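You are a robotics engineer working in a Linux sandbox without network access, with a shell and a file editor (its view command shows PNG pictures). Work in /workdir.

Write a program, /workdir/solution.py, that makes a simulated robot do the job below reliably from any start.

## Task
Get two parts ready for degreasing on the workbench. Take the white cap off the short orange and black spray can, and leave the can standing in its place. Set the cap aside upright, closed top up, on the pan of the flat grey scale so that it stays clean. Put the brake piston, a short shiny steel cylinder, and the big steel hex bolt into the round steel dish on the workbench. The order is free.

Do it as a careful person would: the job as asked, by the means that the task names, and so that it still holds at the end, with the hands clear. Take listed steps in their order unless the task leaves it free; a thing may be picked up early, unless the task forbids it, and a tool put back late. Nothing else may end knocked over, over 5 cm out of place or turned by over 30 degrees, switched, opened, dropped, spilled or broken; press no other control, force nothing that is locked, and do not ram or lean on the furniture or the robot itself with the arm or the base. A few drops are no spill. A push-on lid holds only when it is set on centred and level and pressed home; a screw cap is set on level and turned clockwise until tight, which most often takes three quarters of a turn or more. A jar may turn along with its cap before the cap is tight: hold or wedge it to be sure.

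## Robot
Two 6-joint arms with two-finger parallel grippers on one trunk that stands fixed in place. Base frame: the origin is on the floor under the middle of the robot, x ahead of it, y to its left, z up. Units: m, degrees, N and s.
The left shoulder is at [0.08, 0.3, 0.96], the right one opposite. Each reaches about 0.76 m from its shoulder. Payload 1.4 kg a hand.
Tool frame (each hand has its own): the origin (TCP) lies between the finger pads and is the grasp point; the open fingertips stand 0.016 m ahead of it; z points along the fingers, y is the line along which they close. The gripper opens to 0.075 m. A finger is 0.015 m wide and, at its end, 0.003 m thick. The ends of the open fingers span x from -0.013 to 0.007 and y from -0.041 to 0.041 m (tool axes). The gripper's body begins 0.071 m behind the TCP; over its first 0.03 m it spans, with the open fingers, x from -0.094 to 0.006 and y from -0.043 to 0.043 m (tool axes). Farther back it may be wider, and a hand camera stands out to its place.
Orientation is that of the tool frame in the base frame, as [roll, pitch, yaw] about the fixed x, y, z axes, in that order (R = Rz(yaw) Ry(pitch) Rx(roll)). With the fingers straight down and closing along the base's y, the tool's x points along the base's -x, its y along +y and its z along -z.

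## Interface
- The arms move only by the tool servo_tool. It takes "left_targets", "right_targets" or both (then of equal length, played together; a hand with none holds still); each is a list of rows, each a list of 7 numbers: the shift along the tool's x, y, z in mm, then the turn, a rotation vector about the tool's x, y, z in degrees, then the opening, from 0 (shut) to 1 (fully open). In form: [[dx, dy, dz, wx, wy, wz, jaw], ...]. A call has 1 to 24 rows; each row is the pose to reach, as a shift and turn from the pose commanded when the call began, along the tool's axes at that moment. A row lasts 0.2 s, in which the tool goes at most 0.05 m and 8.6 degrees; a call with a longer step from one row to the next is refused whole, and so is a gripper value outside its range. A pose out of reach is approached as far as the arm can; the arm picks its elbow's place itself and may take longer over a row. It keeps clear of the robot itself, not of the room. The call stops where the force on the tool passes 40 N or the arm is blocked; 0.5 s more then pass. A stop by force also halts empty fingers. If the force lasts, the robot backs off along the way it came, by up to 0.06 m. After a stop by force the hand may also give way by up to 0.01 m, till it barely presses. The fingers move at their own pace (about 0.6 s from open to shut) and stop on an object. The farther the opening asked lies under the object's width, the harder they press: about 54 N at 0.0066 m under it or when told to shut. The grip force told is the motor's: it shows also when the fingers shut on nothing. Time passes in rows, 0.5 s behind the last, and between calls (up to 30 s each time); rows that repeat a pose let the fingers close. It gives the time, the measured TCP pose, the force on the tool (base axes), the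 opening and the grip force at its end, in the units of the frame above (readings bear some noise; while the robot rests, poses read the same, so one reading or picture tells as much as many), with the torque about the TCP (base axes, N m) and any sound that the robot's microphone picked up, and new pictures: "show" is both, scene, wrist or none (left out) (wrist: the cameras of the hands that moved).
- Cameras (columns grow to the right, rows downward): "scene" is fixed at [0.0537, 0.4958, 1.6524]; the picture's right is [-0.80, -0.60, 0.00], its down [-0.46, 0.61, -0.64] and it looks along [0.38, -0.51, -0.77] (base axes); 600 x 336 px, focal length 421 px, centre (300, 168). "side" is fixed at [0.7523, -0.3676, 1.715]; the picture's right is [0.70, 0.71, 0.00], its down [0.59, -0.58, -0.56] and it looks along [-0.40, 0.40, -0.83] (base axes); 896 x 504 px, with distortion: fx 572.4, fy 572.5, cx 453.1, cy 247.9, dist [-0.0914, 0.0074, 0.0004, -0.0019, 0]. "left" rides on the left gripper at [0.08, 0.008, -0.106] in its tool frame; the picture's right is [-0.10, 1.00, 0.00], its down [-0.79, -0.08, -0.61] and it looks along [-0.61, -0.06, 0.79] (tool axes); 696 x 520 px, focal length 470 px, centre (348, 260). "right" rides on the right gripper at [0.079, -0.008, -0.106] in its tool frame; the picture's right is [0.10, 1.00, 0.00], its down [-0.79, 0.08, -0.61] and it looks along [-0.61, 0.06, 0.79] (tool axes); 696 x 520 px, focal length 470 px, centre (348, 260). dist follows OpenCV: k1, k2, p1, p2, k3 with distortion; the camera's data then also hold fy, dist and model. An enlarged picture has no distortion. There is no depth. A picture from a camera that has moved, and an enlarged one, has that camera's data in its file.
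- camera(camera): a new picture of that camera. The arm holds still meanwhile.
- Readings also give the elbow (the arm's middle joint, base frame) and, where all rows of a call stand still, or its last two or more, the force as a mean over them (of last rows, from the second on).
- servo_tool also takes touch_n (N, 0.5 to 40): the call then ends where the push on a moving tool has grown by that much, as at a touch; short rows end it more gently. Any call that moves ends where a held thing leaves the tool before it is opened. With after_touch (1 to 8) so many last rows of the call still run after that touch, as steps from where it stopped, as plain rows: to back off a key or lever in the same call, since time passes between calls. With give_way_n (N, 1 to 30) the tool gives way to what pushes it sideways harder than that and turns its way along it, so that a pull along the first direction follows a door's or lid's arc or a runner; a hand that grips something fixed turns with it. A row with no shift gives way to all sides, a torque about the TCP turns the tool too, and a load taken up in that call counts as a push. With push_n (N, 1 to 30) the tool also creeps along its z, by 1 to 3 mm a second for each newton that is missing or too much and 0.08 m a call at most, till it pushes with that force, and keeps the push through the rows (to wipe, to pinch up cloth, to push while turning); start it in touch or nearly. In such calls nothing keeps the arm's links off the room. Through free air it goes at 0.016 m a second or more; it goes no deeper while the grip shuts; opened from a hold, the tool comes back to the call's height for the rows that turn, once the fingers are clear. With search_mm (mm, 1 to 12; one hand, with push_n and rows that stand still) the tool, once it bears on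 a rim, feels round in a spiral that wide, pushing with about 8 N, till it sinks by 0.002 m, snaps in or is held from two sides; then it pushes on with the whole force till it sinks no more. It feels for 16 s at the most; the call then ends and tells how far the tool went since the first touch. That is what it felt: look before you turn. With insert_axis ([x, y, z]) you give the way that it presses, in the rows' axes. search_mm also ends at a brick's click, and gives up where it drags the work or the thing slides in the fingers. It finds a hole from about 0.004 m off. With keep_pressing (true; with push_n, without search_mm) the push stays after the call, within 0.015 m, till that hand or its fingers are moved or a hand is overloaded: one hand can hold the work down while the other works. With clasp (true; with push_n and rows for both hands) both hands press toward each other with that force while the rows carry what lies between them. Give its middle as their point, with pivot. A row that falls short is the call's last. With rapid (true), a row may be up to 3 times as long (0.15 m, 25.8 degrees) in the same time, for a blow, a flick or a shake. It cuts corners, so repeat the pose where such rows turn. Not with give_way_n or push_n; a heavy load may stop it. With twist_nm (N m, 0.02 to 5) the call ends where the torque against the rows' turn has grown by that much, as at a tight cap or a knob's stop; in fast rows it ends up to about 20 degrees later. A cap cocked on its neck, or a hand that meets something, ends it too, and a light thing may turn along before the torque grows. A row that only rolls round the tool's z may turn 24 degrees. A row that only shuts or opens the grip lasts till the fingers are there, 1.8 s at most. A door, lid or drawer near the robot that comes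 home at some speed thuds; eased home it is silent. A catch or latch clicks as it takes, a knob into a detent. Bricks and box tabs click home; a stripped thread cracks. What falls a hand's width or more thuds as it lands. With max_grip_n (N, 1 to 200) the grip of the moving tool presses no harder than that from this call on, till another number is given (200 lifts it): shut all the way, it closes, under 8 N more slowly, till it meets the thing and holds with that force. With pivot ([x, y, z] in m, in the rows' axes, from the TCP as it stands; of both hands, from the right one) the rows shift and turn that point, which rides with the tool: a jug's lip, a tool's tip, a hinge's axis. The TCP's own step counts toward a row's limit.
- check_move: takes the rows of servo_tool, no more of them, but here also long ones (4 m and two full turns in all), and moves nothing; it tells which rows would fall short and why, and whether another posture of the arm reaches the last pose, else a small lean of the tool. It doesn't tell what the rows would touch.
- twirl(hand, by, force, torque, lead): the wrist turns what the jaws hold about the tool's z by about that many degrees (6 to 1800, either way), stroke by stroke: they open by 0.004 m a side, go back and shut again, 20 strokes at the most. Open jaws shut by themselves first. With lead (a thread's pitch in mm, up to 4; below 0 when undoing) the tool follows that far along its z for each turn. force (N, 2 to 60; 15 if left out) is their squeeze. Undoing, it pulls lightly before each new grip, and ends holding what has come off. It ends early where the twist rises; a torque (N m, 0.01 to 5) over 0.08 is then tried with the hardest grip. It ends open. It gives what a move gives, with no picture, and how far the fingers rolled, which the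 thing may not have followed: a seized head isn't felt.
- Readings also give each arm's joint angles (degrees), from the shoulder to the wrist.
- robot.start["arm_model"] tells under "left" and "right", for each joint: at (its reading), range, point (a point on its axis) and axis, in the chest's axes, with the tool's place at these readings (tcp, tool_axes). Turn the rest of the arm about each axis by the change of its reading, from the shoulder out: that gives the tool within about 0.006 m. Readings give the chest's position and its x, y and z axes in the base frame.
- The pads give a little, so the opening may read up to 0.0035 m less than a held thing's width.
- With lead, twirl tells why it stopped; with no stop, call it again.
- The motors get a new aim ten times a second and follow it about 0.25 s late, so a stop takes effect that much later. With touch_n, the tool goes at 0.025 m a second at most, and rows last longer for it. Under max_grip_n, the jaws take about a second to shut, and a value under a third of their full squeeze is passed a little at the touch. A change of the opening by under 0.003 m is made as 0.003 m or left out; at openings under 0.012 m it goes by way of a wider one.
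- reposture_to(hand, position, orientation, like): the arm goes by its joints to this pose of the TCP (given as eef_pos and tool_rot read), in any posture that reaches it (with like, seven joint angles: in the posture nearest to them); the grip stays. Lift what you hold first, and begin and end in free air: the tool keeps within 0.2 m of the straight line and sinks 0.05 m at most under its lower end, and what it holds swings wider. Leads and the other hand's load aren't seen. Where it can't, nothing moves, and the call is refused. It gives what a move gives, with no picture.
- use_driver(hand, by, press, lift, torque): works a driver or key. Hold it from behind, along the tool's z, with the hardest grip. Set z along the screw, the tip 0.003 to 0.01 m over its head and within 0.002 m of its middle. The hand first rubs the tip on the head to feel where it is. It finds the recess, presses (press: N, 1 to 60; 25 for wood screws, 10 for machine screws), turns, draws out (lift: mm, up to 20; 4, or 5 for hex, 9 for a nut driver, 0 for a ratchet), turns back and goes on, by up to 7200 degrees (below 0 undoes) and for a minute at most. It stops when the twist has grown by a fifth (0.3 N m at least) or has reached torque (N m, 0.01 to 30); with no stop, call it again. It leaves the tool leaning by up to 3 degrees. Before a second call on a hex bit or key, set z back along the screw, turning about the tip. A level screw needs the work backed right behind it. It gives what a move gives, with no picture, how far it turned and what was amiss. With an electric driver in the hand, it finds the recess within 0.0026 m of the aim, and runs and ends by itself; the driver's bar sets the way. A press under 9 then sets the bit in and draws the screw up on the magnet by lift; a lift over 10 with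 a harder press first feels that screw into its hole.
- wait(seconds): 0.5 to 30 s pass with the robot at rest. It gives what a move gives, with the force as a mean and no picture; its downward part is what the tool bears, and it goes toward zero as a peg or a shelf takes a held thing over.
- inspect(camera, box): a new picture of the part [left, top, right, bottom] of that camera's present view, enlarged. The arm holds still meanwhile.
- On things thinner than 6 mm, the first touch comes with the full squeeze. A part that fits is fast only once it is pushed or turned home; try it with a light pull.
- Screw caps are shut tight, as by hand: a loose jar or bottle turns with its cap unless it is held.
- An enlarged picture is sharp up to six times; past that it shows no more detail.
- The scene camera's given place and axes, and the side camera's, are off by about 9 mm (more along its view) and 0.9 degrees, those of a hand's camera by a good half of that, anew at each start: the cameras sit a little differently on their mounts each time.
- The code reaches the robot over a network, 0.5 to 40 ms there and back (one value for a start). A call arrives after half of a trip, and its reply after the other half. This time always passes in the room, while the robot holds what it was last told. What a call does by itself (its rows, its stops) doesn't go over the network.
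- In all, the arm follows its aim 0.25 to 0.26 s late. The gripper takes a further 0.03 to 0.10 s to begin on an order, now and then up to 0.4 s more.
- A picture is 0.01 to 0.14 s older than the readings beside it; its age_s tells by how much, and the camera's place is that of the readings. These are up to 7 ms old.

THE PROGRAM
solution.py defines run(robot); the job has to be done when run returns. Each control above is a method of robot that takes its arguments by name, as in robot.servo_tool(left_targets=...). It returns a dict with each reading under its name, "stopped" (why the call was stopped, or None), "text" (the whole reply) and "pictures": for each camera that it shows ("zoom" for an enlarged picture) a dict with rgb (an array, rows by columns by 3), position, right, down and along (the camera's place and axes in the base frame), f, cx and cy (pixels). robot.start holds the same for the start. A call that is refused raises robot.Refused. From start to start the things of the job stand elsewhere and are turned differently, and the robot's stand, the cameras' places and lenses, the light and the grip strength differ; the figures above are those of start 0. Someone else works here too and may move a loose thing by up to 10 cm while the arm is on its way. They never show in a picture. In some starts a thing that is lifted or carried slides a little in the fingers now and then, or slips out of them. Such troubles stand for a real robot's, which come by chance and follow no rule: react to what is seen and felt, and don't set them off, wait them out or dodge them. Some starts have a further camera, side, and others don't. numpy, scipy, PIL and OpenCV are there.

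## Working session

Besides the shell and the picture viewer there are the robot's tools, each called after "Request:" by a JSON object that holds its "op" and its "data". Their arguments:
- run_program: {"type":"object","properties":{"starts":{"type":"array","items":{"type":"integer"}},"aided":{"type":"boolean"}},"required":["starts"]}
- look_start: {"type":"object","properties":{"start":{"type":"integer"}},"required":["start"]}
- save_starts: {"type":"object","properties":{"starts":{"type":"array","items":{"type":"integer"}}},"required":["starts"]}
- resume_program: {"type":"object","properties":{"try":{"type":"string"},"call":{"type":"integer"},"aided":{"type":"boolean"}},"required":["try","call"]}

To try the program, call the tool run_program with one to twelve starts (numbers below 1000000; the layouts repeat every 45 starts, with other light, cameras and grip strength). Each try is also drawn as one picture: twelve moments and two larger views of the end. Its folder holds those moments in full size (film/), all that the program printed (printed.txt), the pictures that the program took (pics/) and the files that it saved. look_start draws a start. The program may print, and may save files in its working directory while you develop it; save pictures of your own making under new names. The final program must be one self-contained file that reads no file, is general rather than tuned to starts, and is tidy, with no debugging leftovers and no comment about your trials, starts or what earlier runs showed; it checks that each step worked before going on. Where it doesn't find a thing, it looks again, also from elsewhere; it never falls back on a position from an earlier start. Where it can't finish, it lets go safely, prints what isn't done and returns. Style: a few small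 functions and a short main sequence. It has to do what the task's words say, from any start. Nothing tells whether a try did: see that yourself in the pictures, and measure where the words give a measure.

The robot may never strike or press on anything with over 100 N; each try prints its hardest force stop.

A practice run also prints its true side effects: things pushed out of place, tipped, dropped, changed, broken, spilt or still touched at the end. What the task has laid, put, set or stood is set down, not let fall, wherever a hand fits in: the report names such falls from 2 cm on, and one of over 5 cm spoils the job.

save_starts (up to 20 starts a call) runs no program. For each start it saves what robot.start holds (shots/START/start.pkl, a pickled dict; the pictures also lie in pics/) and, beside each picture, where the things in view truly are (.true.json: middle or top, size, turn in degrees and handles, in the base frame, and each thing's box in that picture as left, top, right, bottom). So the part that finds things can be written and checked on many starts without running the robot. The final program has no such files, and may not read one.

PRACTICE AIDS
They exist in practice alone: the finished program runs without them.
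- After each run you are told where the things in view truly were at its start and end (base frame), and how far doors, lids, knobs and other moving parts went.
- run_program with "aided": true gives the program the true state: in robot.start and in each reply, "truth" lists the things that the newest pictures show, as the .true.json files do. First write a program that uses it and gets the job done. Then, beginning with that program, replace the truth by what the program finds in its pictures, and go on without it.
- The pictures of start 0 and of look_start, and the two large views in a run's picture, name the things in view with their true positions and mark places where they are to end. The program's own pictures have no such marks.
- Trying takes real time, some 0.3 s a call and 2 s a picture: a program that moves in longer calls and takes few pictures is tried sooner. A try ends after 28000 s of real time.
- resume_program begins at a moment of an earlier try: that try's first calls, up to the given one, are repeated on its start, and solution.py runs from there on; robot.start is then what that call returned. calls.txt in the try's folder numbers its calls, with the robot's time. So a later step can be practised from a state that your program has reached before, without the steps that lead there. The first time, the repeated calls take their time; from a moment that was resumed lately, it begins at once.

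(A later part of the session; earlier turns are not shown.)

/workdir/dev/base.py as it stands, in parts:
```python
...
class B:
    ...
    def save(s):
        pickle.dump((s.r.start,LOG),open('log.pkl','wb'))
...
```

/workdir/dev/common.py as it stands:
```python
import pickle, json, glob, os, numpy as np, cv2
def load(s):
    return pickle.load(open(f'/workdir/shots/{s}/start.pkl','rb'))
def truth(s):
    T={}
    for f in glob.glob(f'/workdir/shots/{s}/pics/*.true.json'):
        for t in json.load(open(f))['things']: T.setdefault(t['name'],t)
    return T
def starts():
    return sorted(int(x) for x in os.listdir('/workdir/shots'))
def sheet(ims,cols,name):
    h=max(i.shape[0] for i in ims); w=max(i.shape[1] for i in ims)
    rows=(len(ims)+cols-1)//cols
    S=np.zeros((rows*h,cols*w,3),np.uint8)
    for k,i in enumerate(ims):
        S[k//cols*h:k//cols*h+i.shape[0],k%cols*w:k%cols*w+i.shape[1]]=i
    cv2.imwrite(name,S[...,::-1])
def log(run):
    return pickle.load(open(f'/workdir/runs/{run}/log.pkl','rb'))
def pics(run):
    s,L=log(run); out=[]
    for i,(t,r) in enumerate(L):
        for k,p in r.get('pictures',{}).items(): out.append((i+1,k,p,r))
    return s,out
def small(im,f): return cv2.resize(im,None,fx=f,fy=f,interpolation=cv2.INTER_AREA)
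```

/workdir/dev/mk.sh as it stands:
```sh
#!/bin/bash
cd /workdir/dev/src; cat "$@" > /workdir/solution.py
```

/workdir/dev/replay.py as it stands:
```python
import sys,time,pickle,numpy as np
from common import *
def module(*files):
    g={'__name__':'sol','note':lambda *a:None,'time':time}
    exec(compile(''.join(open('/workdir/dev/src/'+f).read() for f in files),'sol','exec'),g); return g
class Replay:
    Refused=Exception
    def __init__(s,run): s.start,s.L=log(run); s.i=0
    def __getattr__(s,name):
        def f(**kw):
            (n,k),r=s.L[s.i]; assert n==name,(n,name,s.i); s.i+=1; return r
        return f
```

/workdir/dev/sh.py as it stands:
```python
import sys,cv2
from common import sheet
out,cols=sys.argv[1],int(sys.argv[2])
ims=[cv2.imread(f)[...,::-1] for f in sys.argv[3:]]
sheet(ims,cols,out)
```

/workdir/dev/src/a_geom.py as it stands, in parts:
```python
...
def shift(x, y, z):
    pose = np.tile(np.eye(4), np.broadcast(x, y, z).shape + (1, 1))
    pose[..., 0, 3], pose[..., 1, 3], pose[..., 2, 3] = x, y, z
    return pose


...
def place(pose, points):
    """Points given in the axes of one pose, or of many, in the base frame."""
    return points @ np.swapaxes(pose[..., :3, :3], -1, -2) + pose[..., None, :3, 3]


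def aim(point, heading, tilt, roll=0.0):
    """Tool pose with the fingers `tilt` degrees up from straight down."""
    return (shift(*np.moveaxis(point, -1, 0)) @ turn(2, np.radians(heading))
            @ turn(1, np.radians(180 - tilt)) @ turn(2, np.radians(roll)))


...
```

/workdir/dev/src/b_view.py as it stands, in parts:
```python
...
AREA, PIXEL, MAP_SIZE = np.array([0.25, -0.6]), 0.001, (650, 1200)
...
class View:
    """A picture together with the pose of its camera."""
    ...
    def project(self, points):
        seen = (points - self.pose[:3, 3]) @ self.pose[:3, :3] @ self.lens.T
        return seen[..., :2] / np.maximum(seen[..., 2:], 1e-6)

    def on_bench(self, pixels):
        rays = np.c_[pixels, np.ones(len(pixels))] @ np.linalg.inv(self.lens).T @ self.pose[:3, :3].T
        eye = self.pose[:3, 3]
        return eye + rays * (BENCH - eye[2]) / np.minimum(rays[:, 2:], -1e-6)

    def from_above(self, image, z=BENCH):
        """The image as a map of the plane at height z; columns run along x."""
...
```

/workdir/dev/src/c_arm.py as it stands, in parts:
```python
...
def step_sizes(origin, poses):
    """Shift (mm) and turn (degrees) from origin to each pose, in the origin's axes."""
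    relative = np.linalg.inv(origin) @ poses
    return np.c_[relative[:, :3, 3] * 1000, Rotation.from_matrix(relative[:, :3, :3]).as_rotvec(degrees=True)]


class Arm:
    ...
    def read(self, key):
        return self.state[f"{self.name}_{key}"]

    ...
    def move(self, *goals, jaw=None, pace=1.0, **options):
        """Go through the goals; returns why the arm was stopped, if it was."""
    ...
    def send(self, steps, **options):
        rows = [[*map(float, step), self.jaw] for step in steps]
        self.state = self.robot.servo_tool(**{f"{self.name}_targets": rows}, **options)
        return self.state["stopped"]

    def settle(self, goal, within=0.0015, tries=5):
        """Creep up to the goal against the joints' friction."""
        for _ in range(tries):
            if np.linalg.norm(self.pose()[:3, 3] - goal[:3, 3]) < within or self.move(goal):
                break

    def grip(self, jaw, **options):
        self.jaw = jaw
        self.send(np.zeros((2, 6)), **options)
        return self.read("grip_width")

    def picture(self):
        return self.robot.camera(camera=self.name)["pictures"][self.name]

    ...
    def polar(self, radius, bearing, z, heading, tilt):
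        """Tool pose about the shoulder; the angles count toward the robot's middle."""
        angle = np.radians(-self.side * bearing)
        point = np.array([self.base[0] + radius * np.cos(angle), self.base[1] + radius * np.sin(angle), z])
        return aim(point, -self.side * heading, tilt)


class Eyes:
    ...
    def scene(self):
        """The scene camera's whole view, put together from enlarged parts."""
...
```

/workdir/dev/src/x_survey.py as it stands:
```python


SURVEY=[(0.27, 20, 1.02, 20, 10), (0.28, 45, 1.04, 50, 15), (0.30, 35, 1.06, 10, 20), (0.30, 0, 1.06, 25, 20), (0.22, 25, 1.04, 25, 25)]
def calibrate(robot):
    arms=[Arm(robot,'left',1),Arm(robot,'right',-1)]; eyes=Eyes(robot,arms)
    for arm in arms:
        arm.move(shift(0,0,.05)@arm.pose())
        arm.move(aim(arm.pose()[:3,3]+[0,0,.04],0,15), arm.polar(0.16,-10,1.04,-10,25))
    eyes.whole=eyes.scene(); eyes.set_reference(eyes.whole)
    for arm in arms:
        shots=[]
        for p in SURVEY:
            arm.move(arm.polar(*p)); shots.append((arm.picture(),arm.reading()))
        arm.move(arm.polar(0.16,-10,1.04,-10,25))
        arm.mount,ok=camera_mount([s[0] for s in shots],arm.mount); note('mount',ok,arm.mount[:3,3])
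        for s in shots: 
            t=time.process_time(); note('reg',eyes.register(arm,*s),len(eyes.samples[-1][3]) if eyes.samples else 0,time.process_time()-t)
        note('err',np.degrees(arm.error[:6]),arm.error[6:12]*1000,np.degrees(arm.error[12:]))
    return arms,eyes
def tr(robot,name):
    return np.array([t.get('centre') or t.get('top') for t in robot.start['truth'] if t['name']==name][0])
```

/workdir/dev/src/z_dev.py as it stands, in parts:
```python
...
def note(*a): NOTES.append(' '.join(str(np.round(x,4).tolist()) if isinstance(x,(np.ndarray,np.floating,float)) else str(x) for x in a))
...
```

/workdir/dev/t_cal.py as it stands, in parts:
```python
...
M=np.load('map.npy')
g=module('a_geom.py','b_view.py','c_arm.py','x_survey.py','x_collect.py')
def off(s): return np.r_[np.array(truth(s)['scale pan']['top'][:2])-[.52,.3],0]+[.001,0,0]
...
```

View /workdir/dev/a.png

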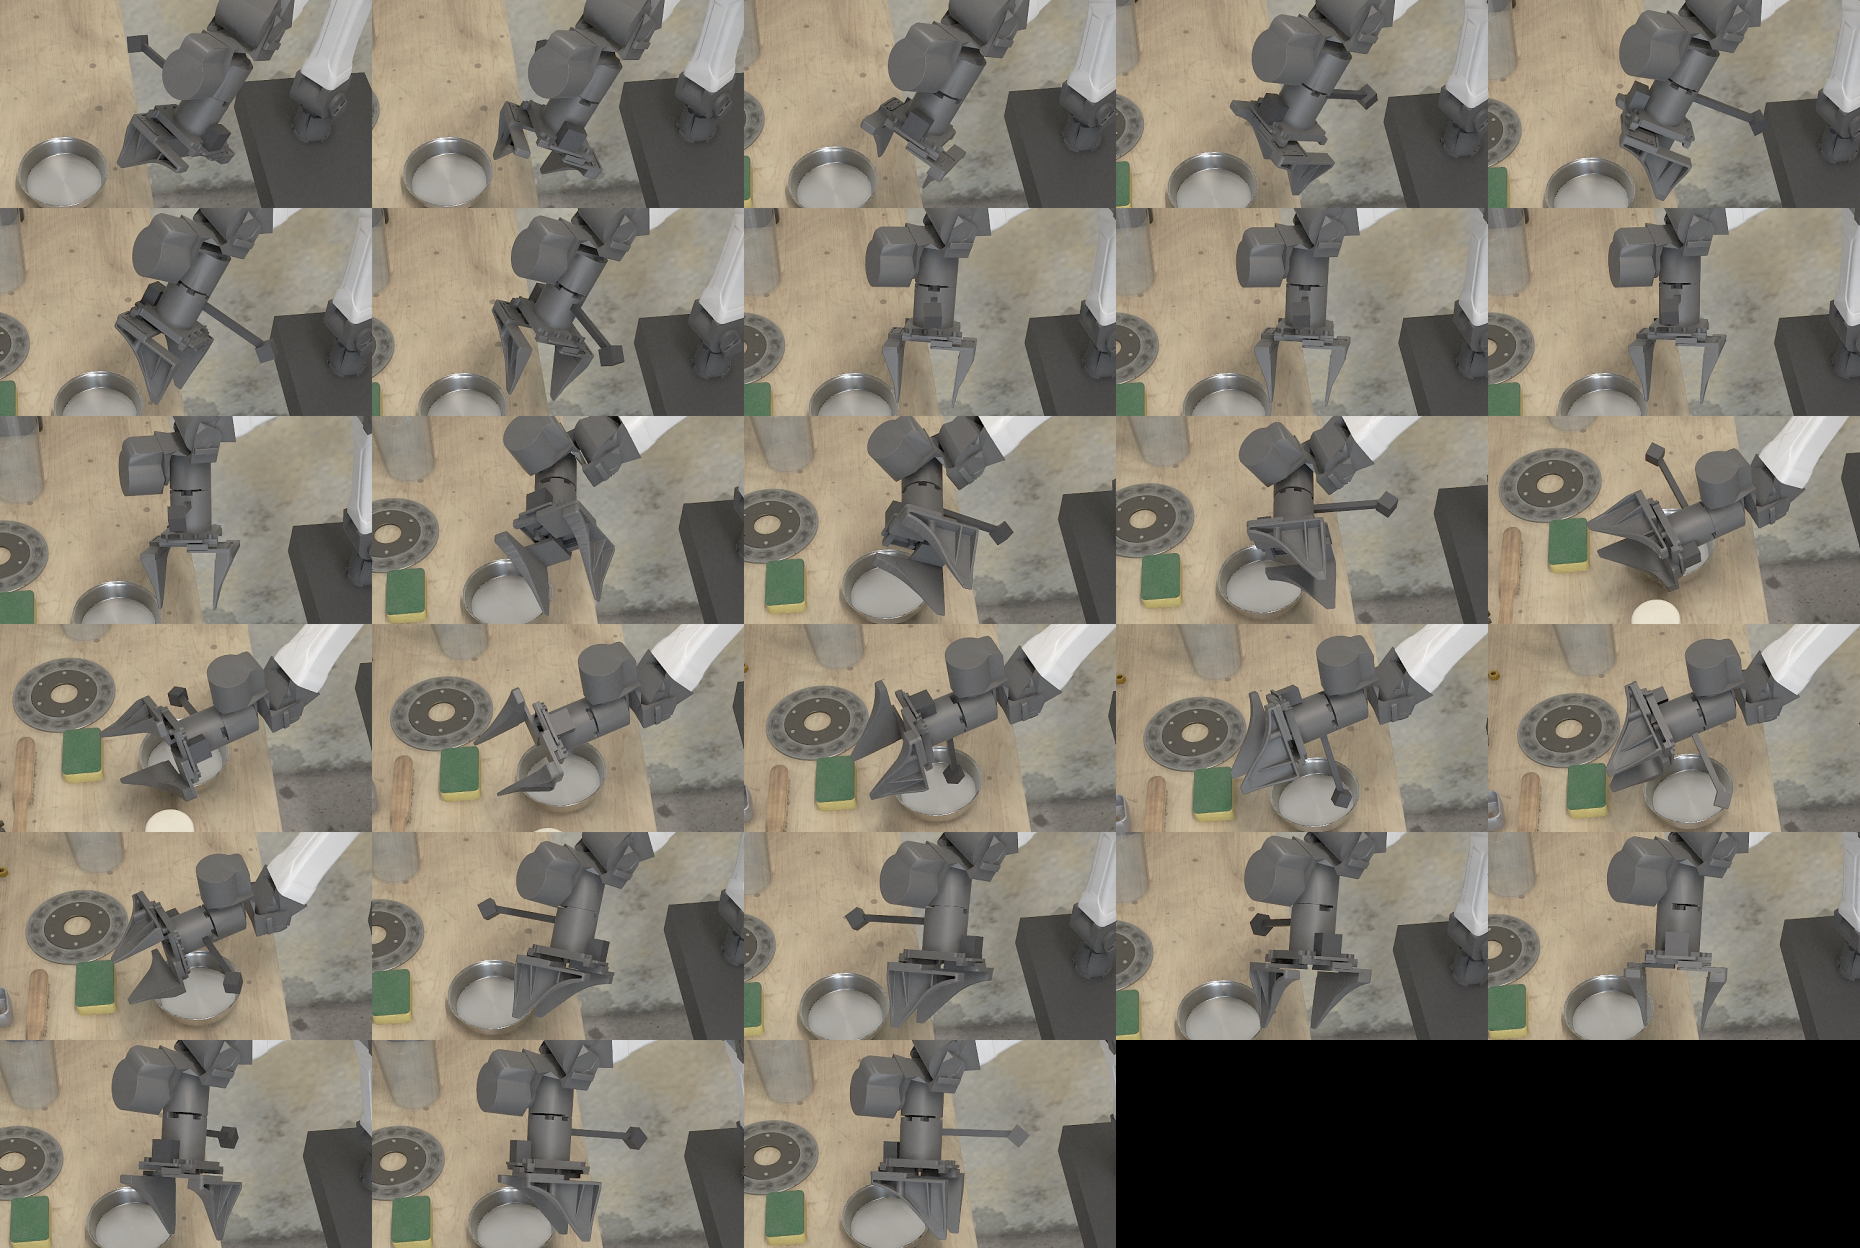

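```bash
cd /workdir/runs/010_start2; grep -n 'stopped\|short' notes.txt | cut -c1-520 | head -8; cd /workdir/dev; cat > carve.py <<'EOF'
from replay import *
g=module('a_geom.py','b_view.py'); View=g['View']; place=g['place']
S,sc,w=pickle.load(open('../runs/010_start2/shots.pkl','rb'))
X,Y,Z=np.mgrid[-.14:.11:.002,-.08:.08:.002,-.2:.03:.002]; P=np.stack([X,Y,Z],-1).reshape(-1,3); cnt=np.zeros(len(P),int)
for p,pose in S:
    v=View(p,sc); f=cv2.GaussianBlur(p['rgb'].astype(np.float32),(0,0),.8)
    bg=((f[...,0]-f[...,2]>.2*f[...,0])&(f[...,0]>50))|(f.mean(2)>105)
    uv=np.rint(v.project(place(pose,P))).astype(int); ok=(uv>=0).all(1)&(uv[:,0]<600)&(uv[:,1]<336)
    cnt[ok]+=bg[uv[ok,1],uv[ok,0]]
V=(cnt<=1).reshape(X.shape); np.save('carve.npy',V)
ims=[]
for ax in(1,0):
    im=np.uint8(np.clip(V.sum(ax)*6+60*V.any(ax),0,255)).T; im=cv2.cvtColor(cv2.resize(im,None,fx=6,fy=6,interpolation=0),cv2.COLOR_GRAY2RGB)
    o=-.14 if ax==1 else -.08
    for t in np.arange(-.14,.11,.02):
        u=int((t-o)/.002*6+3); cv2.line(im,(u,0),(u,im.shape[0]),(255,0,0),1); cv2.putText(im,'%d'%round(t*1000),(u,12),0,.4,(255,255,0))
    for t in np.arange(-.2,.03,.02):
        u=int((t+.2)/.002*6+3); cv2.line(im,(0,u),(im.shape[1],u),(255,0,0),1); cv2.putText(im,'%d'%round(t*1000),(0,u),0,.4,(255,255,0))
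    ims.append(im)
sheet(ims,2,'a.png')
for z in np.arange(-.12,.02,.008):
    k=int(round((z+.2)/.002)); m=V[:,:,k]&(X[:,:,k]<.02)
    if m.any(): print('z %.3f x %.3f %.3f  y %.3f %.3f'%(z,X[:,:,k][m].min(),X[:,:,k][m].max(),Y[:,:,k][m].min(),Y[:,:,k][m].max()))
EOF
python carve.py
```

```text
39:   #51 60.8 right 24 rows [62.9, 42.6, -4.3, 54.6, 51.7, 97.5, 1.0]  -> [0.404, -0.1075, 1.0397] F [-4.7, -1.0, -2.4] w 0.075 0.1  ['right hand out of reach, approached as far as the arm can: row 12 (row 12: joint 6 at its end (1 is at the shoulder); short by 0.006 m and 7.0 degrees)']
40:   #52 61.8 right 4 rows [1.0, -1.4, 3.6, 2.6, 2.5, 5.0, 1.0]  -> [0.4044, -0.1095, 1.0395] F [-3.2, 0.1, -1.2] w 0.075 0.0  ['right hand out of reach, approached as far as the arm can: row 2 (row 2: joint 6 at its end (1 is at the shoulder); short by 0.004 m and 3.0 degrees)']
41:   #54 63.0 right 24 rows [56.0, 0.8, 12.4, 49.3, 23.7, 100.0, 1.0]  -> [0.4047, -0.1114, 1.0396] F [-4.2, 0.0, -1.6] w 0.075 0.1  ['right hand out of reach, approached as far as the arm can: row 3 (row 3: joint 6 at its end (1 is at the shoulder); short by 0.004 m and 3.0 degrees)']
43:   #57 65.1 right 24 rows [52.6, -0.6, 9.8, 53.3, 9.0, 114.8, 1.0]  -> [0.4065, -0.1132, 1.0389] F [-4.0, 0.0, -1.7] w 0.075 0.1  ['right hand out of reach, approached as far as the arm can: row 4 (row 4: joint 6 at its end (1 is at the shoulder); short by 0.004 m and 4.0 degrees)']
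44:   #58 65.8 right 7 rows [-0.0, -3.0, 5.6, 6.7, 1.5, 15.5, 1.0]  -> [0.4061, -0.1147, 1.0395] F [-3.9, 0.7, -1.4] w 0.075 0.1  ['right hand out of reach, approached as far as the arm can: row 1 (row 1: joint 6 at its end (1 is at the shoulder); short by 0.002 m and 3.0 degrees)']
45:   #60 67.2 right 24 rows [47.4, -0.8, 8.4, 49.0, -2.6, 112.4, 1.0]  -> [0.406, -0.1172, 1.0388] F [-4.6, 0.3, -1.4] w 0.075 0.0  ['right hand out of reach, approached as far as the arm can: row 4 (row 4: joint 6 at its end (1 is at the shoulder); short by 0.004 m and 3.0 degrees)']
46:   #61 68.0 right 13 rows [-0.8, -7.9, 12.2, 17.0, -0.7, 42.5, 1.0]  -> [0.407, -0.1179, 1.039] F [-7.3, 0.6, -2.4] w 0.075 0.0  ['right hand out of reach, approached as far as the arm can: row 1 (row 1: joint 6 at its end (1 is at the shoulder); short by 0.003 m and 5.0 degrees)']
60:   #86 112.6 right 24 rows [-32.1, 104.7, -84.6, -40.5, -16.8, -120.1, 1.0]  -> [0.4607, -0.0981, 1.0019] F [2.0, 0.4, -1.9] w 0.075 0.1  ['right hand out of reach, approached as far as the arm can: row 17 (row 17: joint 6 at its end (1 is at the shoulder); short by 0.008 m and 6.0 degrees)']
z -0.120 x -0.072 0.020  y -0.024 0.026
z -0.112 x -0.072 -0.018  y -0.024 0.026
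z -0.104 x -0.092 -0.018  y -0.024 0.026
z -0.096 x -0.094 -0.016  y -0.024 0.028
z -0.088 x -0.096 -0.016  y -0.032 0.034
z -0.080 x -0.096 0.002  y -0.042 0.040
z -0.072 x -0.098 0.006  y -0.044 0.052
z -0.064 x -0.096 0.006  y -0.062 0.062
z -0.056 x -0.094 0.010  y -0.064 0.064
z -0.048 x -0.080 0.010  y -0.062 0.068
z -0.040 x -0.062 0.010  y -0.060 0.064
z -0.032 x -0.050 0.008  y -0.056 0.060
z -0.024 x -0.044 0.006  y -0.052 0.056
z -0.016 x -0.034 0.004  y -0.050 0.054
z -0.008 x -0.024 0.002  y -0.046 0.048
z 0.000 x -0.018 0.002  y -0.044 0.050
z 0.008 x -0.008 0.002  y -0.038 0.046
```

View /workdir/dev/a.png

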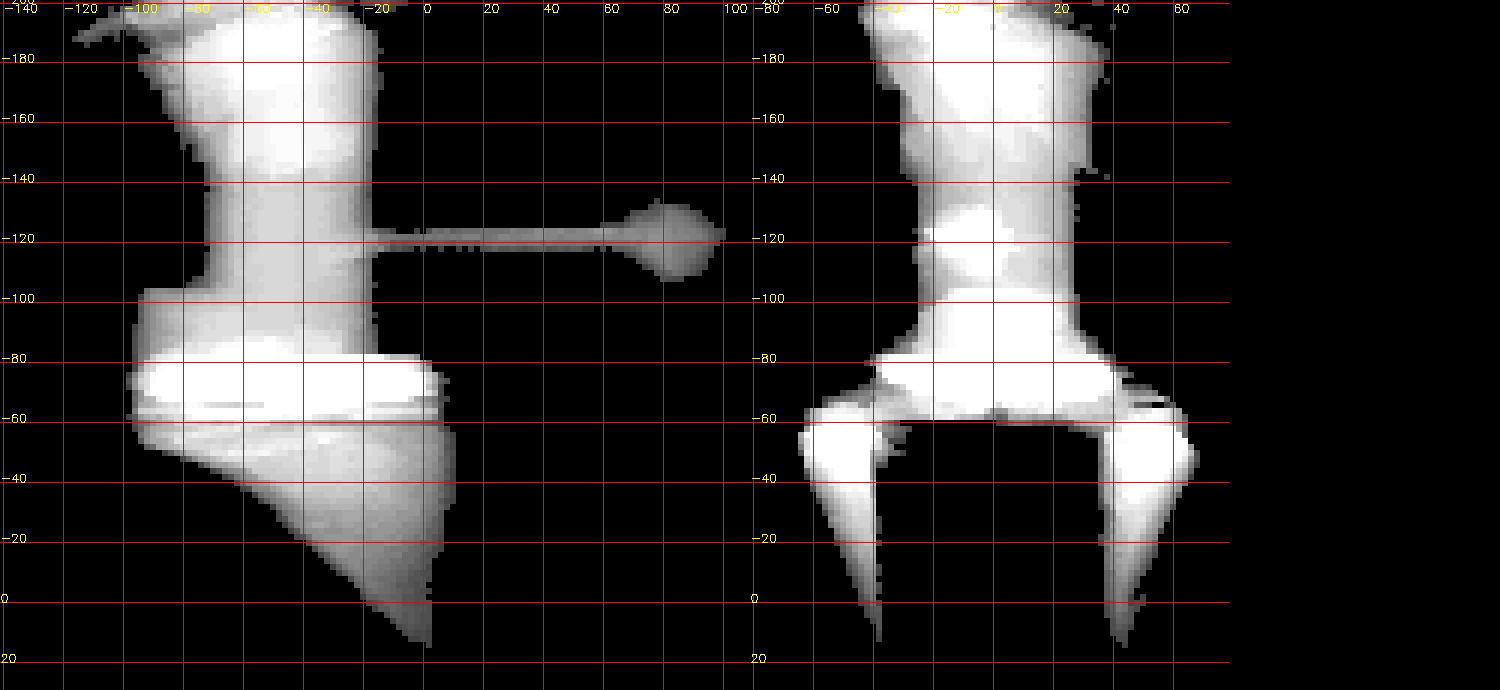

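```bash
cd /workdir/dev; cat > twohand.py <<'EOF'
from replay import *
from scipy.spatial import cKDTree as KD
from scipy.ndimage import binary_erosion
g=module('a_geom.py'); aim,shift,place=g['aim'],g['shift'],g['place']
V=np.load('carve.npy'); X,Y,Z=np.mgrid[-.14:.11:.002,-.08:.08:.002,-.2:.03:.002]
P=np.stack([X,Y,Z],-1)[V&~binary_erosion(V)]+[.002,-.0015,0]
def hand(h):
    Q=P.copy(); f=Q[:,2]>-.06; Q[f,1]-=np.sign(Q[f,1])*(.0375-h); return Q
R,L=hand(.033),hand(.0375)[::3]
Ss=[50,60,70,80,90,100,110,120,130,140,150,160,180]; print(' '*22,*['%4d'%s for s in Ss])
for tR in(72,80,90):
    t=np.radians(tR); z=.85+.086*np.sin(t)-.117*np.cos(t)+.0125+.006
    pr=aim(np.array([0,0,z]),0,tR)@shift(0,0,-.007); pr[2,3]=z; Q=place(pr,R); T=KD(Q)
    cap=(np.hypot(Q[:,0],Q[:,1])-.033)[(R[:,2]<-.058)].min(); print('tR',tR,'z %.3f'%z,'body-can %.1f'%(cap*1000))
    for tL in(15,30,45,60,75):
        row=[]
        for S in Ss:
            pl=aim(np.array([0,0,1.011]),-S,tL)@shift(.002,0,-.004)
            row.append(T.query(place(pl,L))[0].min()*1000)
        print('    tL %2d'%tL,' '*12,*['%4.0f'%r for r in row])
EOF
python twohand.py
```

```text
                         50   60   70   80   90  100  110  120  130  140  150  160  180
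tR 72 z 0.914 body-can 6.3
    tL 15                 2    5    3    1    0    0    1    1    1    1    3    6   17
    tL 30                 3    1    1    0    0    0    0    1    1    3    6    8   20
    tL 45                 1    1    1    1    0    0    1    1    1    5    7    9   23
    tL 60                 1    1    0    1    0    0    0    0    2    5    6   10   22
    tL 75                 0    1    0    1    0    0    0    0    3    5    6   10   21
tR 80 z 0.933 body-can 19.3
    tL 15                 8    6    6    8    7    6    4    3    3    3    8   10   20
    tL 30                 7    6    5    3    4    5    5    6    7    9   12   17   29
    tL 45                 0    1    1    0    1    1    5    8   10   11   16   19   30
    tL 60                 0    0    0    0    0    1    3    8   10   14   16   19   29
    tL 75                 0    0    0    0    0    1    3    7   11   15   16   19   29
tR 90 z 0.954 body-can 34.0
    tL 15                14   15   12   10   11   16   13   11   11   12   12   15   27
    tL 30                14   13   11   10   12   11   14   16   15   13   14   16   26
    tL 45                 3    1    1    4    3    8   13   16   15   14   15   16   26
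    tL 60                 0    1    0    1    1    6   12   14   16   15   15   16   25
    tL 75                 0    0    0    1    1    3    9   13   15   15   16   18   25
```

```bash
cd /workdir/dev; cat > data.py <<'EOF'
from replay import *
from scipy.spatial.transform import Rotation as Rot
NAMES=dict(can='lid',piston='brake piston',bolt='M10 hex bolt',dish='steel parts dish',pan='scale pan',tall='brake cleaner can')
def cases(View):
    for s in sorted(int(f[6:-4]) for f in glob.glob('cache/*.pkl')):
        C=pickle.load(open(f'cache/{s}.pkl','rb')); T=truth(s)
        views=[View(C['whole'],C['scene'])]+[View(x['p'],x['cal']) for x in C['shots']]
        A,B=[],[]
        for x in C['shots']:
            if x['n']>20:
                g=View(x['p'],x['gt']); uv=np.array([[200,60.],[350,100],[500,60]]); A.append(g.on_bench(uv)); B.append(View(x['p'],x['cal']).on_bench(uv))
        A,B=np.concatenate(A)[:,:2],np.concatenate(B)[:,:2]; M=np.linalg.lstsq(np.c_[A,np.ones(len(A))],B,rcond=None)[0]
        tr={}
        for k,n in NAMES.items():
            if n in T: c=T[n].get('centre') or T[n]['top']; tr[k]=np.r_[np.r_[c[:2],1]@M,T[n]['yaw']]
        yield s,views,tr,C
EOF
cat > t_crop.py <<'EOF'
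from data import *
g=module('a_geom.py','b_view.py'); View=g['View']; AREA=g['AREA']
ims=[]
for s,views,tr,C in cases(View):
    for k,z,hi in(('piston',.88,12),('bolt',.857,13)):
        for i in(0,7,8,hi):
            t=views[i].from_above(views[i].rgb,z); u,v=((tr[k][:2]-AREA)*1000).round().astype(int)
            t=np.pad(t,((60,60),(60,60),(0,0)))[v+10:v+110,u+10:u+110]; t=np.uint8(np.clip(t*(150/max(30,np.median(t[...,0]))),0,255))
            t=cv2.resize(t,None,fx=1.5,fy=1.5,interpolation=cv2.INTER_CUBIC); cv2.circle(t,(75,75),1,(255,0,0)); ims.append(t)
sheet(ims,8,'a.png')
EOF
python t_crop.py
```

```text
(no output)
```

View /workdir/dev/a.png

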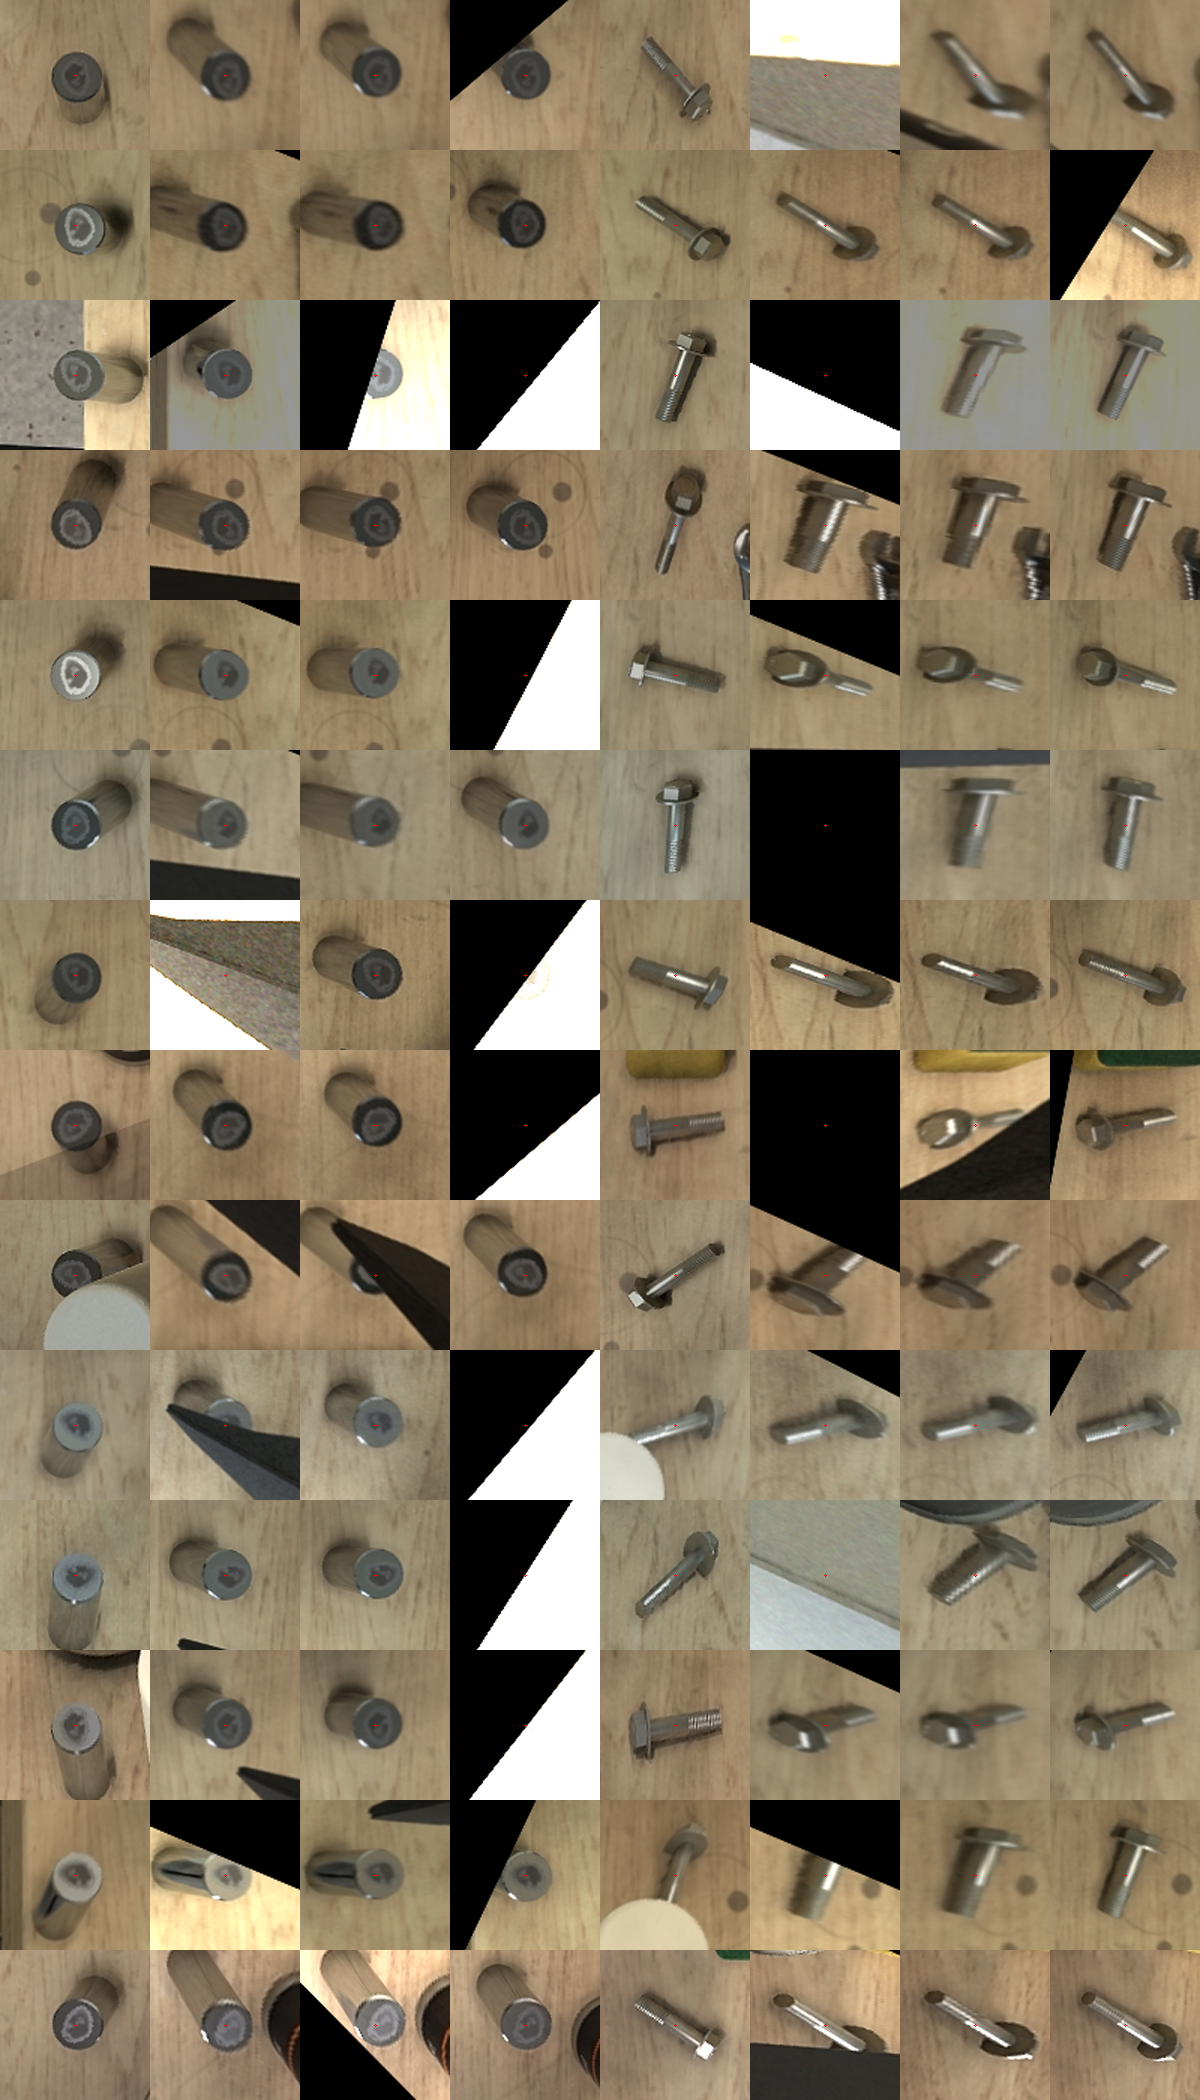

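```bash
cd /workdir/dev; cat > src/x_phys.py <<'EOF'
OFF={'left':np.array([-1,-4,1.7])/1000,'right':np.array([-3.4,-5.1,.8])/1000}
def bear(arm,P): d=P[:2]-arm.base[:2]; return np.degrees(np.arctan2(d[1],d[0]))
def run(robot):
    arms,eyes=calibrate(robot); left,right=arms
    def P(a): p=a.pose(); note(a.name,'pose',p[:3,3],'tilt',np.degrees(np.arccos(-p[2,2])),'F',a.read('force'),a.read('grip_width'))
    c=tr(robot,'lid')+OFF['right']; c[2]=.948
    g=aim(c,bear(right,c)+35,85)@shift(0,0,-.005); pre=shift(0,0,.04)@g@shift(0,0,-.06)
    right.move(right.polar(.36,10,1.05,30,60),shift(0,0,.04)@pre,pre); right.settle(pre); right.picture()
    right.move(g,pace=.4); right.settle(g); P(right); right.picture(); right.grip(0,max_grip_n=60); P(right); rg=g
    c=tr(robot,'lid')+OFF['left']; c[2]=1.011
    g=aim(c,bear(left,c)-25,50)@shift(.002,0,-.003); pre=g@shift(0,0,-.065)
    left.move(left.polar(.3,15,1.08,25,40),pre); left.settle(pre); left.picture()
    left.move(g,pace=.4); left.settle(g); P(left); left.picture()
    left.grip(0,max_grip_n=45); left.picture(); P(left)
    robot.inspect(camera='scene',box=[200,100,380,210]); robot.inspect(camera='side',box=[300,100,700,350])
    for k in range(14):
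        left.send(step_sizes(g,(shift(0,0,.005)@g)[None])); right.state=left.state; P(left); P(right)
        if k in(3,6,9): left.picture()
    left.picture(); right.picture(); robot.inspect(camera='side',box=[300,100,700,350])
    p=tr(robot,'scale pan')+[-.015,0,.031]; put=aim(p,0,50)
    left.move(shift(-.06,.08,0)@left.pose(),shift(0,0,.04)@put); left.picture()
    left.move(shift(0,0,-.015)@put,touch_n=4); P(left); left.picture()
    left.grip(1); left.move(left.pose()@shift(0,0,-.07),pace=.5); left.picture()
    right.state=left.state; right.grip(1); right.move(shift(0,0,.03)@right.pose()@shift(0,0,-.07),pace=.5); right.picture()
    eyes.scene()
EOF
./mk.sh a_geom.py b_view.py c_arm.py x_survey.py x_phys.py z_dev.py
```

```text
(no output)
```

Request:
{"op": "run_program", "data": {"starts": [2], "aided": true}}

```text
start 2: the program ran to its end; ended at 80 s after 92 calls; force stops 0; side effects: parts dish is still touched; picture: runs/011_start2/film.png
truly, at the start (base frame, m): small capped brake cleaner can middle [0.534, 0.021, 0.931], turned 42.0 degrees; lid middle [0.534, 0.021, 1.003], turned 42.0 degrees; scale pan top [0.52, 0.3, 0.883], turned -90.0 degrees; brake piston middle [0.423, 0.042, 0.865], turned 134.0 degrees; steel parts dish middle [0.508, -0.222, 0.871], turned -58.0 degrees; M10 hex bolt middle [0.662, -0.007, 0.858], turned -128.0 degrees; scale tare key middle [0.42, 0.247, 0.879], slid to -0.0 (shut 0.0, open 0.002); parts scale middle [0.495, 0.3, 0.866], turned -90.0 degrees; sponge middle [0.68, -0.255, 0.866]; brake disc middle [0.72, -0.42, 0.852], turned -90.0 degrees; middle workbench drawer middle [0.675, -0.1, 0.724], slid to 0.0 (shut 0.0, open 0.685); brake cleaner can middle [0.67, 0.315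, 0.996], turned -90.0 degrees; copper paste tin middle [0.675, 0.21, 0.863], turned -90.0 degrees; wire brush middle [0.775, -0.16, 0.87], turned -90.0 degrees; left workbench drawer middle [0.675, 0.339, 0.724], slid to 0.0 (shut 0.0, open 0.685); measuring jug middle [0.68, -0.62, 0.922], turned -90.0 degrees
truly, at the end (base frame, m): small capped brake cleaner can middle [0.533, 0.022, 0.931], turned 41.0 degrees; lid middle [0.503, 0.307, 0.906], turned 98.0 degrees; scale pan top [0.52, 0.3, 0.883], turned -90.0 degrees; brake piston middle [0.423, 0.042, 0.865], turned 134.0 degrees; steel parts dish middle [0.504, -0.231, 0.871], turned -53.0 degrees; M10 hex bolt middle [0.662, -0.007, 0.858], turned -128.0 degrees; parts scale middle [0.495, 0.3, 0.866], turned -90.0 degrees; scale tare key middle [0.42, 0.247, 0.879], slid to -0.0 (shut 0.0, open 0.002); brake cleaner can middle [0.67, 0.315, 0.996], turned -90.0 degrees; copper paste tin middle [0.675, 0.21, 0.863], turned -90.0 degrees; spanner middle [0.73, 0.07, 0.854], turned -90.0 degrees; bench can spray button middle [0.67, 0.315, 1.153], slid to -0.0 (shut 0.0, open 0.003); sponge middle [0.68, -0.255, 0.866]; wire brush middle [0.775, -0.16, 0.87], turned -90.0 degrees; radiator cap middle [0.785, 0.28, 0.856], turned -90.0 degrees; front sprocket middle [0.85, -0.12, 0.854], turned -90.0 degrees
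truly, parts that move: scale tare key slides from 0 (shut) to 2 (open) mm: -0 at the start, -0 to -0 on the way, -0 at the end; middle workbench drawer slides from 0 (shut) to 685 (open) mm: 0 at the start, 0 to 0 on the way, 0 at the end; left workbench drawer slides from 0 (shut) to 685 (open) mm: 0 at the start, 0 to 0 on the way, 0 at the end; bench can spray button slides from 0 (shut) to 3 (open) mm: -0 at the start, -0 to -0 on the way, -0 at the end
```

```bash
cd /workdir/runs/011_start2; tail -n +30 notes.txt | grep -v '1 rows' | cut -c1-200; cd pics; python ../../../dev/sh.py /workdir/dev/a.png 5 $(ls *.png | tail -24 | head -15); cd /workdir/dev; python -c "
from common import *
cv2.imwrite('a.png',small(cv2.imread('a.png'),.45))"
```

```text
err [0.6746, 0.0525, -0.2013, -0.0853, 1.8877, 1.0225] [-1.9701, -3.8228, 2.8709, 3.2642, 0.6209, -0.7612] [-0.2619, 0.1188, 1.1914]
   #36 41.4 right 23 rows [-190.2, 328.5, 144.8, -67.6, -50.4, -48.4, 1.0]  -> [0.5067, -0.0467, 0.9958] F [-0.5, -1.0, 1.9] w 0.075 0.0  
   #40 44.9 right 7 rows [39.7, -0.0, 62.7, 0.2, 0.2, -0.2, 1.0]  -> [0.5278, 0.0114, 0.9498] F [-4.8, -2.3, 1.1] w 0.075 0.1  
right pose [0.5293, 0.0118, 0.9491] tilt 85.2036 F [-5.1, -2.2, -1.5] 0.075
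   #43 47.4 right 2 rows [0.0, 0.0, 0.0, 0.0, 0.0, 0.0, 0.0] {'max_grip_n': 60} -> [0.5315, 0.0126, 0.9489] F [-2.1, -1.6, 1.0] w 0.065 54.5  ['left_mean force: [1.0, -0.53, 1.02]', 'right_mean force:
right pose [0.53, 0.012, 0.9492] tilt 85.2719 F [-2.1, -1.6, 1.0] 0.065
   #44 51.4 left 17 rows [-217.2, -306.2, 90.9, 41.4, -21.4, 49.5, 1.0]  -> [0.5001, 0.0694, 1.0512] F [-3.4, 1.8, -0.4] w 0.075 0.1  
   #47 53.9 left 6 rows [-0.2, -0.4, 64.8, 0.1, -0.0, 0.1, 1.0]  -> [0.5297, 0.0248, 1.0132] F [-5.8, 2.5, -2.6] w 0.075 0.0  
left pose [0.5314, 0.0189, 1.0121] tilt 50.0568 F [-4.6, 2.6, -0.2] 0.075
   #50 56.1 left 2 rows [0.0, 0.0, 0.0, 0.0, 0.0, 0.0, 0.0] {'max_grip_n': 45} -> [0.5315, 0.0227, 1.0119] F [-2.7, 1.9, -0.5] w 0.0645 41.2  ['left_mean force: [-4.43, 2.18, -0.21]', 'right_mean forc
left pose [0.5305, 0.0178, 1.0118] tilt 49.9698 F [-2.7, 1.9, -0.5] 0.0645
left pose [0.5307, 0.0179, 1.012] tilt 49.773 F [-7.7, 2.7, -4.9] 0.0645
right pose [0.5302, 0.0121, 0.9493] tilt 85.3025 F [-2.7, -1.6, 1.5] 0.065
left pose [0.5328, 0.0169, 1.0192] tilt 50.2608 F [-6.0, 2.7, -3.1] 0.0645
right pose [0.5302, 0.0122, 0.9493] tilt 85.2718 F [-2.6, -1.4, 1.3] 0.065
left pose [0.5335, 0.0169, 1.0263] tilt 50.5554 F [-7.6, 3.2, -4.0] 0.0645
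right pose [0.5302, 0.0123, 0.9493] tilt 85.2749 F [-2.5, -1.9, 0.4] 0.065
left pose [0.5334, 0.0176, 1.0318] tilt 50.6532 F [-6.5, 2.1, -3.8] 0.0645
right pose [0.5302, 0.0123, 0.9493] tilt 85.2749 F [-2.3, -1.3, 0.8] 0.065
left pose [0.5344, 0.0169, 1.0368] tilt 50.6532 F [-6.5, 3.4, -3.0] 0.0645
right pose [0.5302, 0.0123, 0.9493] tilt 85.2779 F [-2.3, -1.1, 0.5] 0.065
left pose [0.5341, 0.0172, 1.0424] tilt 50.6532 F [-3.3, 0.7, -2.7] 0.0645
right pose [0.5302, 0.0123, 0.9493] tilt 85.281 F [-2.8, -0.8, 0.9] 0.065
left pose [0.5345, 0.0171, 1.0476] tilt 50.6532 F [-6.3, 2.9, -3.9] 0.0645
right pose [0.5302, 0.0123, 0.9493] tilt 85.281 F [-1.9, -1.5, 0.6] 0.065
left pose [0.5341, 0.0176, 1.0532] tilt 50.653 F [-8.0, 2.6, -4.2] 0.0645
right pose [0.5302, 0.0123, 0.9493] tilt 85.284 F [-2.0, -1.4, 1.4] 0.065
left pose [0.5343, 0.0173, 1.0573] tilt 50.5533 F [-5.8, 3.1, -3.6] 0.0645
right pose [0.5303, 0.0123, 0.9493] tilt 85.284 F [-2.3, -0.9, 1.3] 0.065
left pose [0.5342, 0.0177, 1.0625] tilt 50.653 F [-11.1, 3.7, -7.0] 0.0645
right pose [0.5303, 0.0124, 0.9493] tilt 85.2871 F [-2.3, -1.1, 0.7] 0.065
left pose [0.5348, 0.0181, 1.0673] tilt 50.5529 F [-10.6, 4.2, -5.9] 0.0645
right pose [0.5303, 0.0124, 0.9493] tilt 85.2871 F [-2.4, -1.0, 1.2] 0.065
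left pose [0.5338, 0.0176, 1.072] tilt 50.6531 F [-6.9, 3.2, -4.4] 0.0645
right pose [0.5303, 0.0124, 0.9493] tilt 85.2902 F [-1.7, -1.6, 0.4] 0.065
left pose [0.5332, 0.0173, 1.0773] tilt 50.5531 F [-11.0, 5.8, -8.2] 0.0645
right pose [0.5303, 0.0124, 0.9493] tilt 85.2902 F [-1.8, -0.5, -0.1] 0.065
left pose [0.5336, 0.0179, 1.0828] tilt 50.653 F [-7.4, 2.1, -5.0] 0.0645
right pose [0.5303, 0.0124, 0.9493] tilt 85.2891 F [-3.1, -2.2, 0.0] 0.065
   #74 70.7 left 16 rows [253.8, 142.5, -115.5, -43.2, -0.8, -35.6, 0.0]  -> [0.5019, 0.3047, 0.9474] F [4.9, -0.6, 0.0] w 0.0645 40.9  
   #76 73.3 left 2 rows [36.4, 3.1, 32.6, -0.5, -1.6, -0.4, 0.0] {'touch_n': 4} -> [0.5036, 0.3063, 0.9132] F [-1.1, -0.3, -2.4] w 0.0645 40.8 stopped in row 2 (left hand): the force on the tool chang
left pose [0.506, 0.3001, 0.9137] tilt 50.8054 F [-1.1, -0.3, -2.4] 0.0645
   #78 74.5 left 2 rows [0.0, 0.0, 0.0, 0.0, 0.0, 0.0, 1.0]  -> [0.5037, 0.307, 0.9133] F [-0.7, 0.2, -1.4] w 0.075 0.0  ['left_mean force: [-0.66, 0.21, -1.07]', 'right_mean force: [-0.08, -0.26, 0.2
   #79 76.3 left 6 rows [-0.5, -0.9, -69.9, 0.0, 0.0, -0.0, 1.0]  -> [0.4528, 0.3067, 0.9609] F [4.5, -0.8, 0.0] w 0.075 0.0  
   #81 77.5 right 2 rows [0.0, 0.0, 0.0, 0.0, 0.0, 0.0, 1.0]  -> [0.532, 0.0128, 0.9489] F [-0.1, 0.1, -0.5] w 0.075 0.0  ['left_mean force: [3.46, -0.56, -0.16]', 'right_mean force: [1.24, 0.21, -0.3
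   #82 79.2 right 6 rows [-30.2, 1.1, -72.2, 0.0, -0.1, 0.0, 1.0]  -> [0.5082, -0.049, 0.9831] F [4.0, 1.8, -1.3] w 0.075 0.1  
cpu 4.7626 calls 92
```

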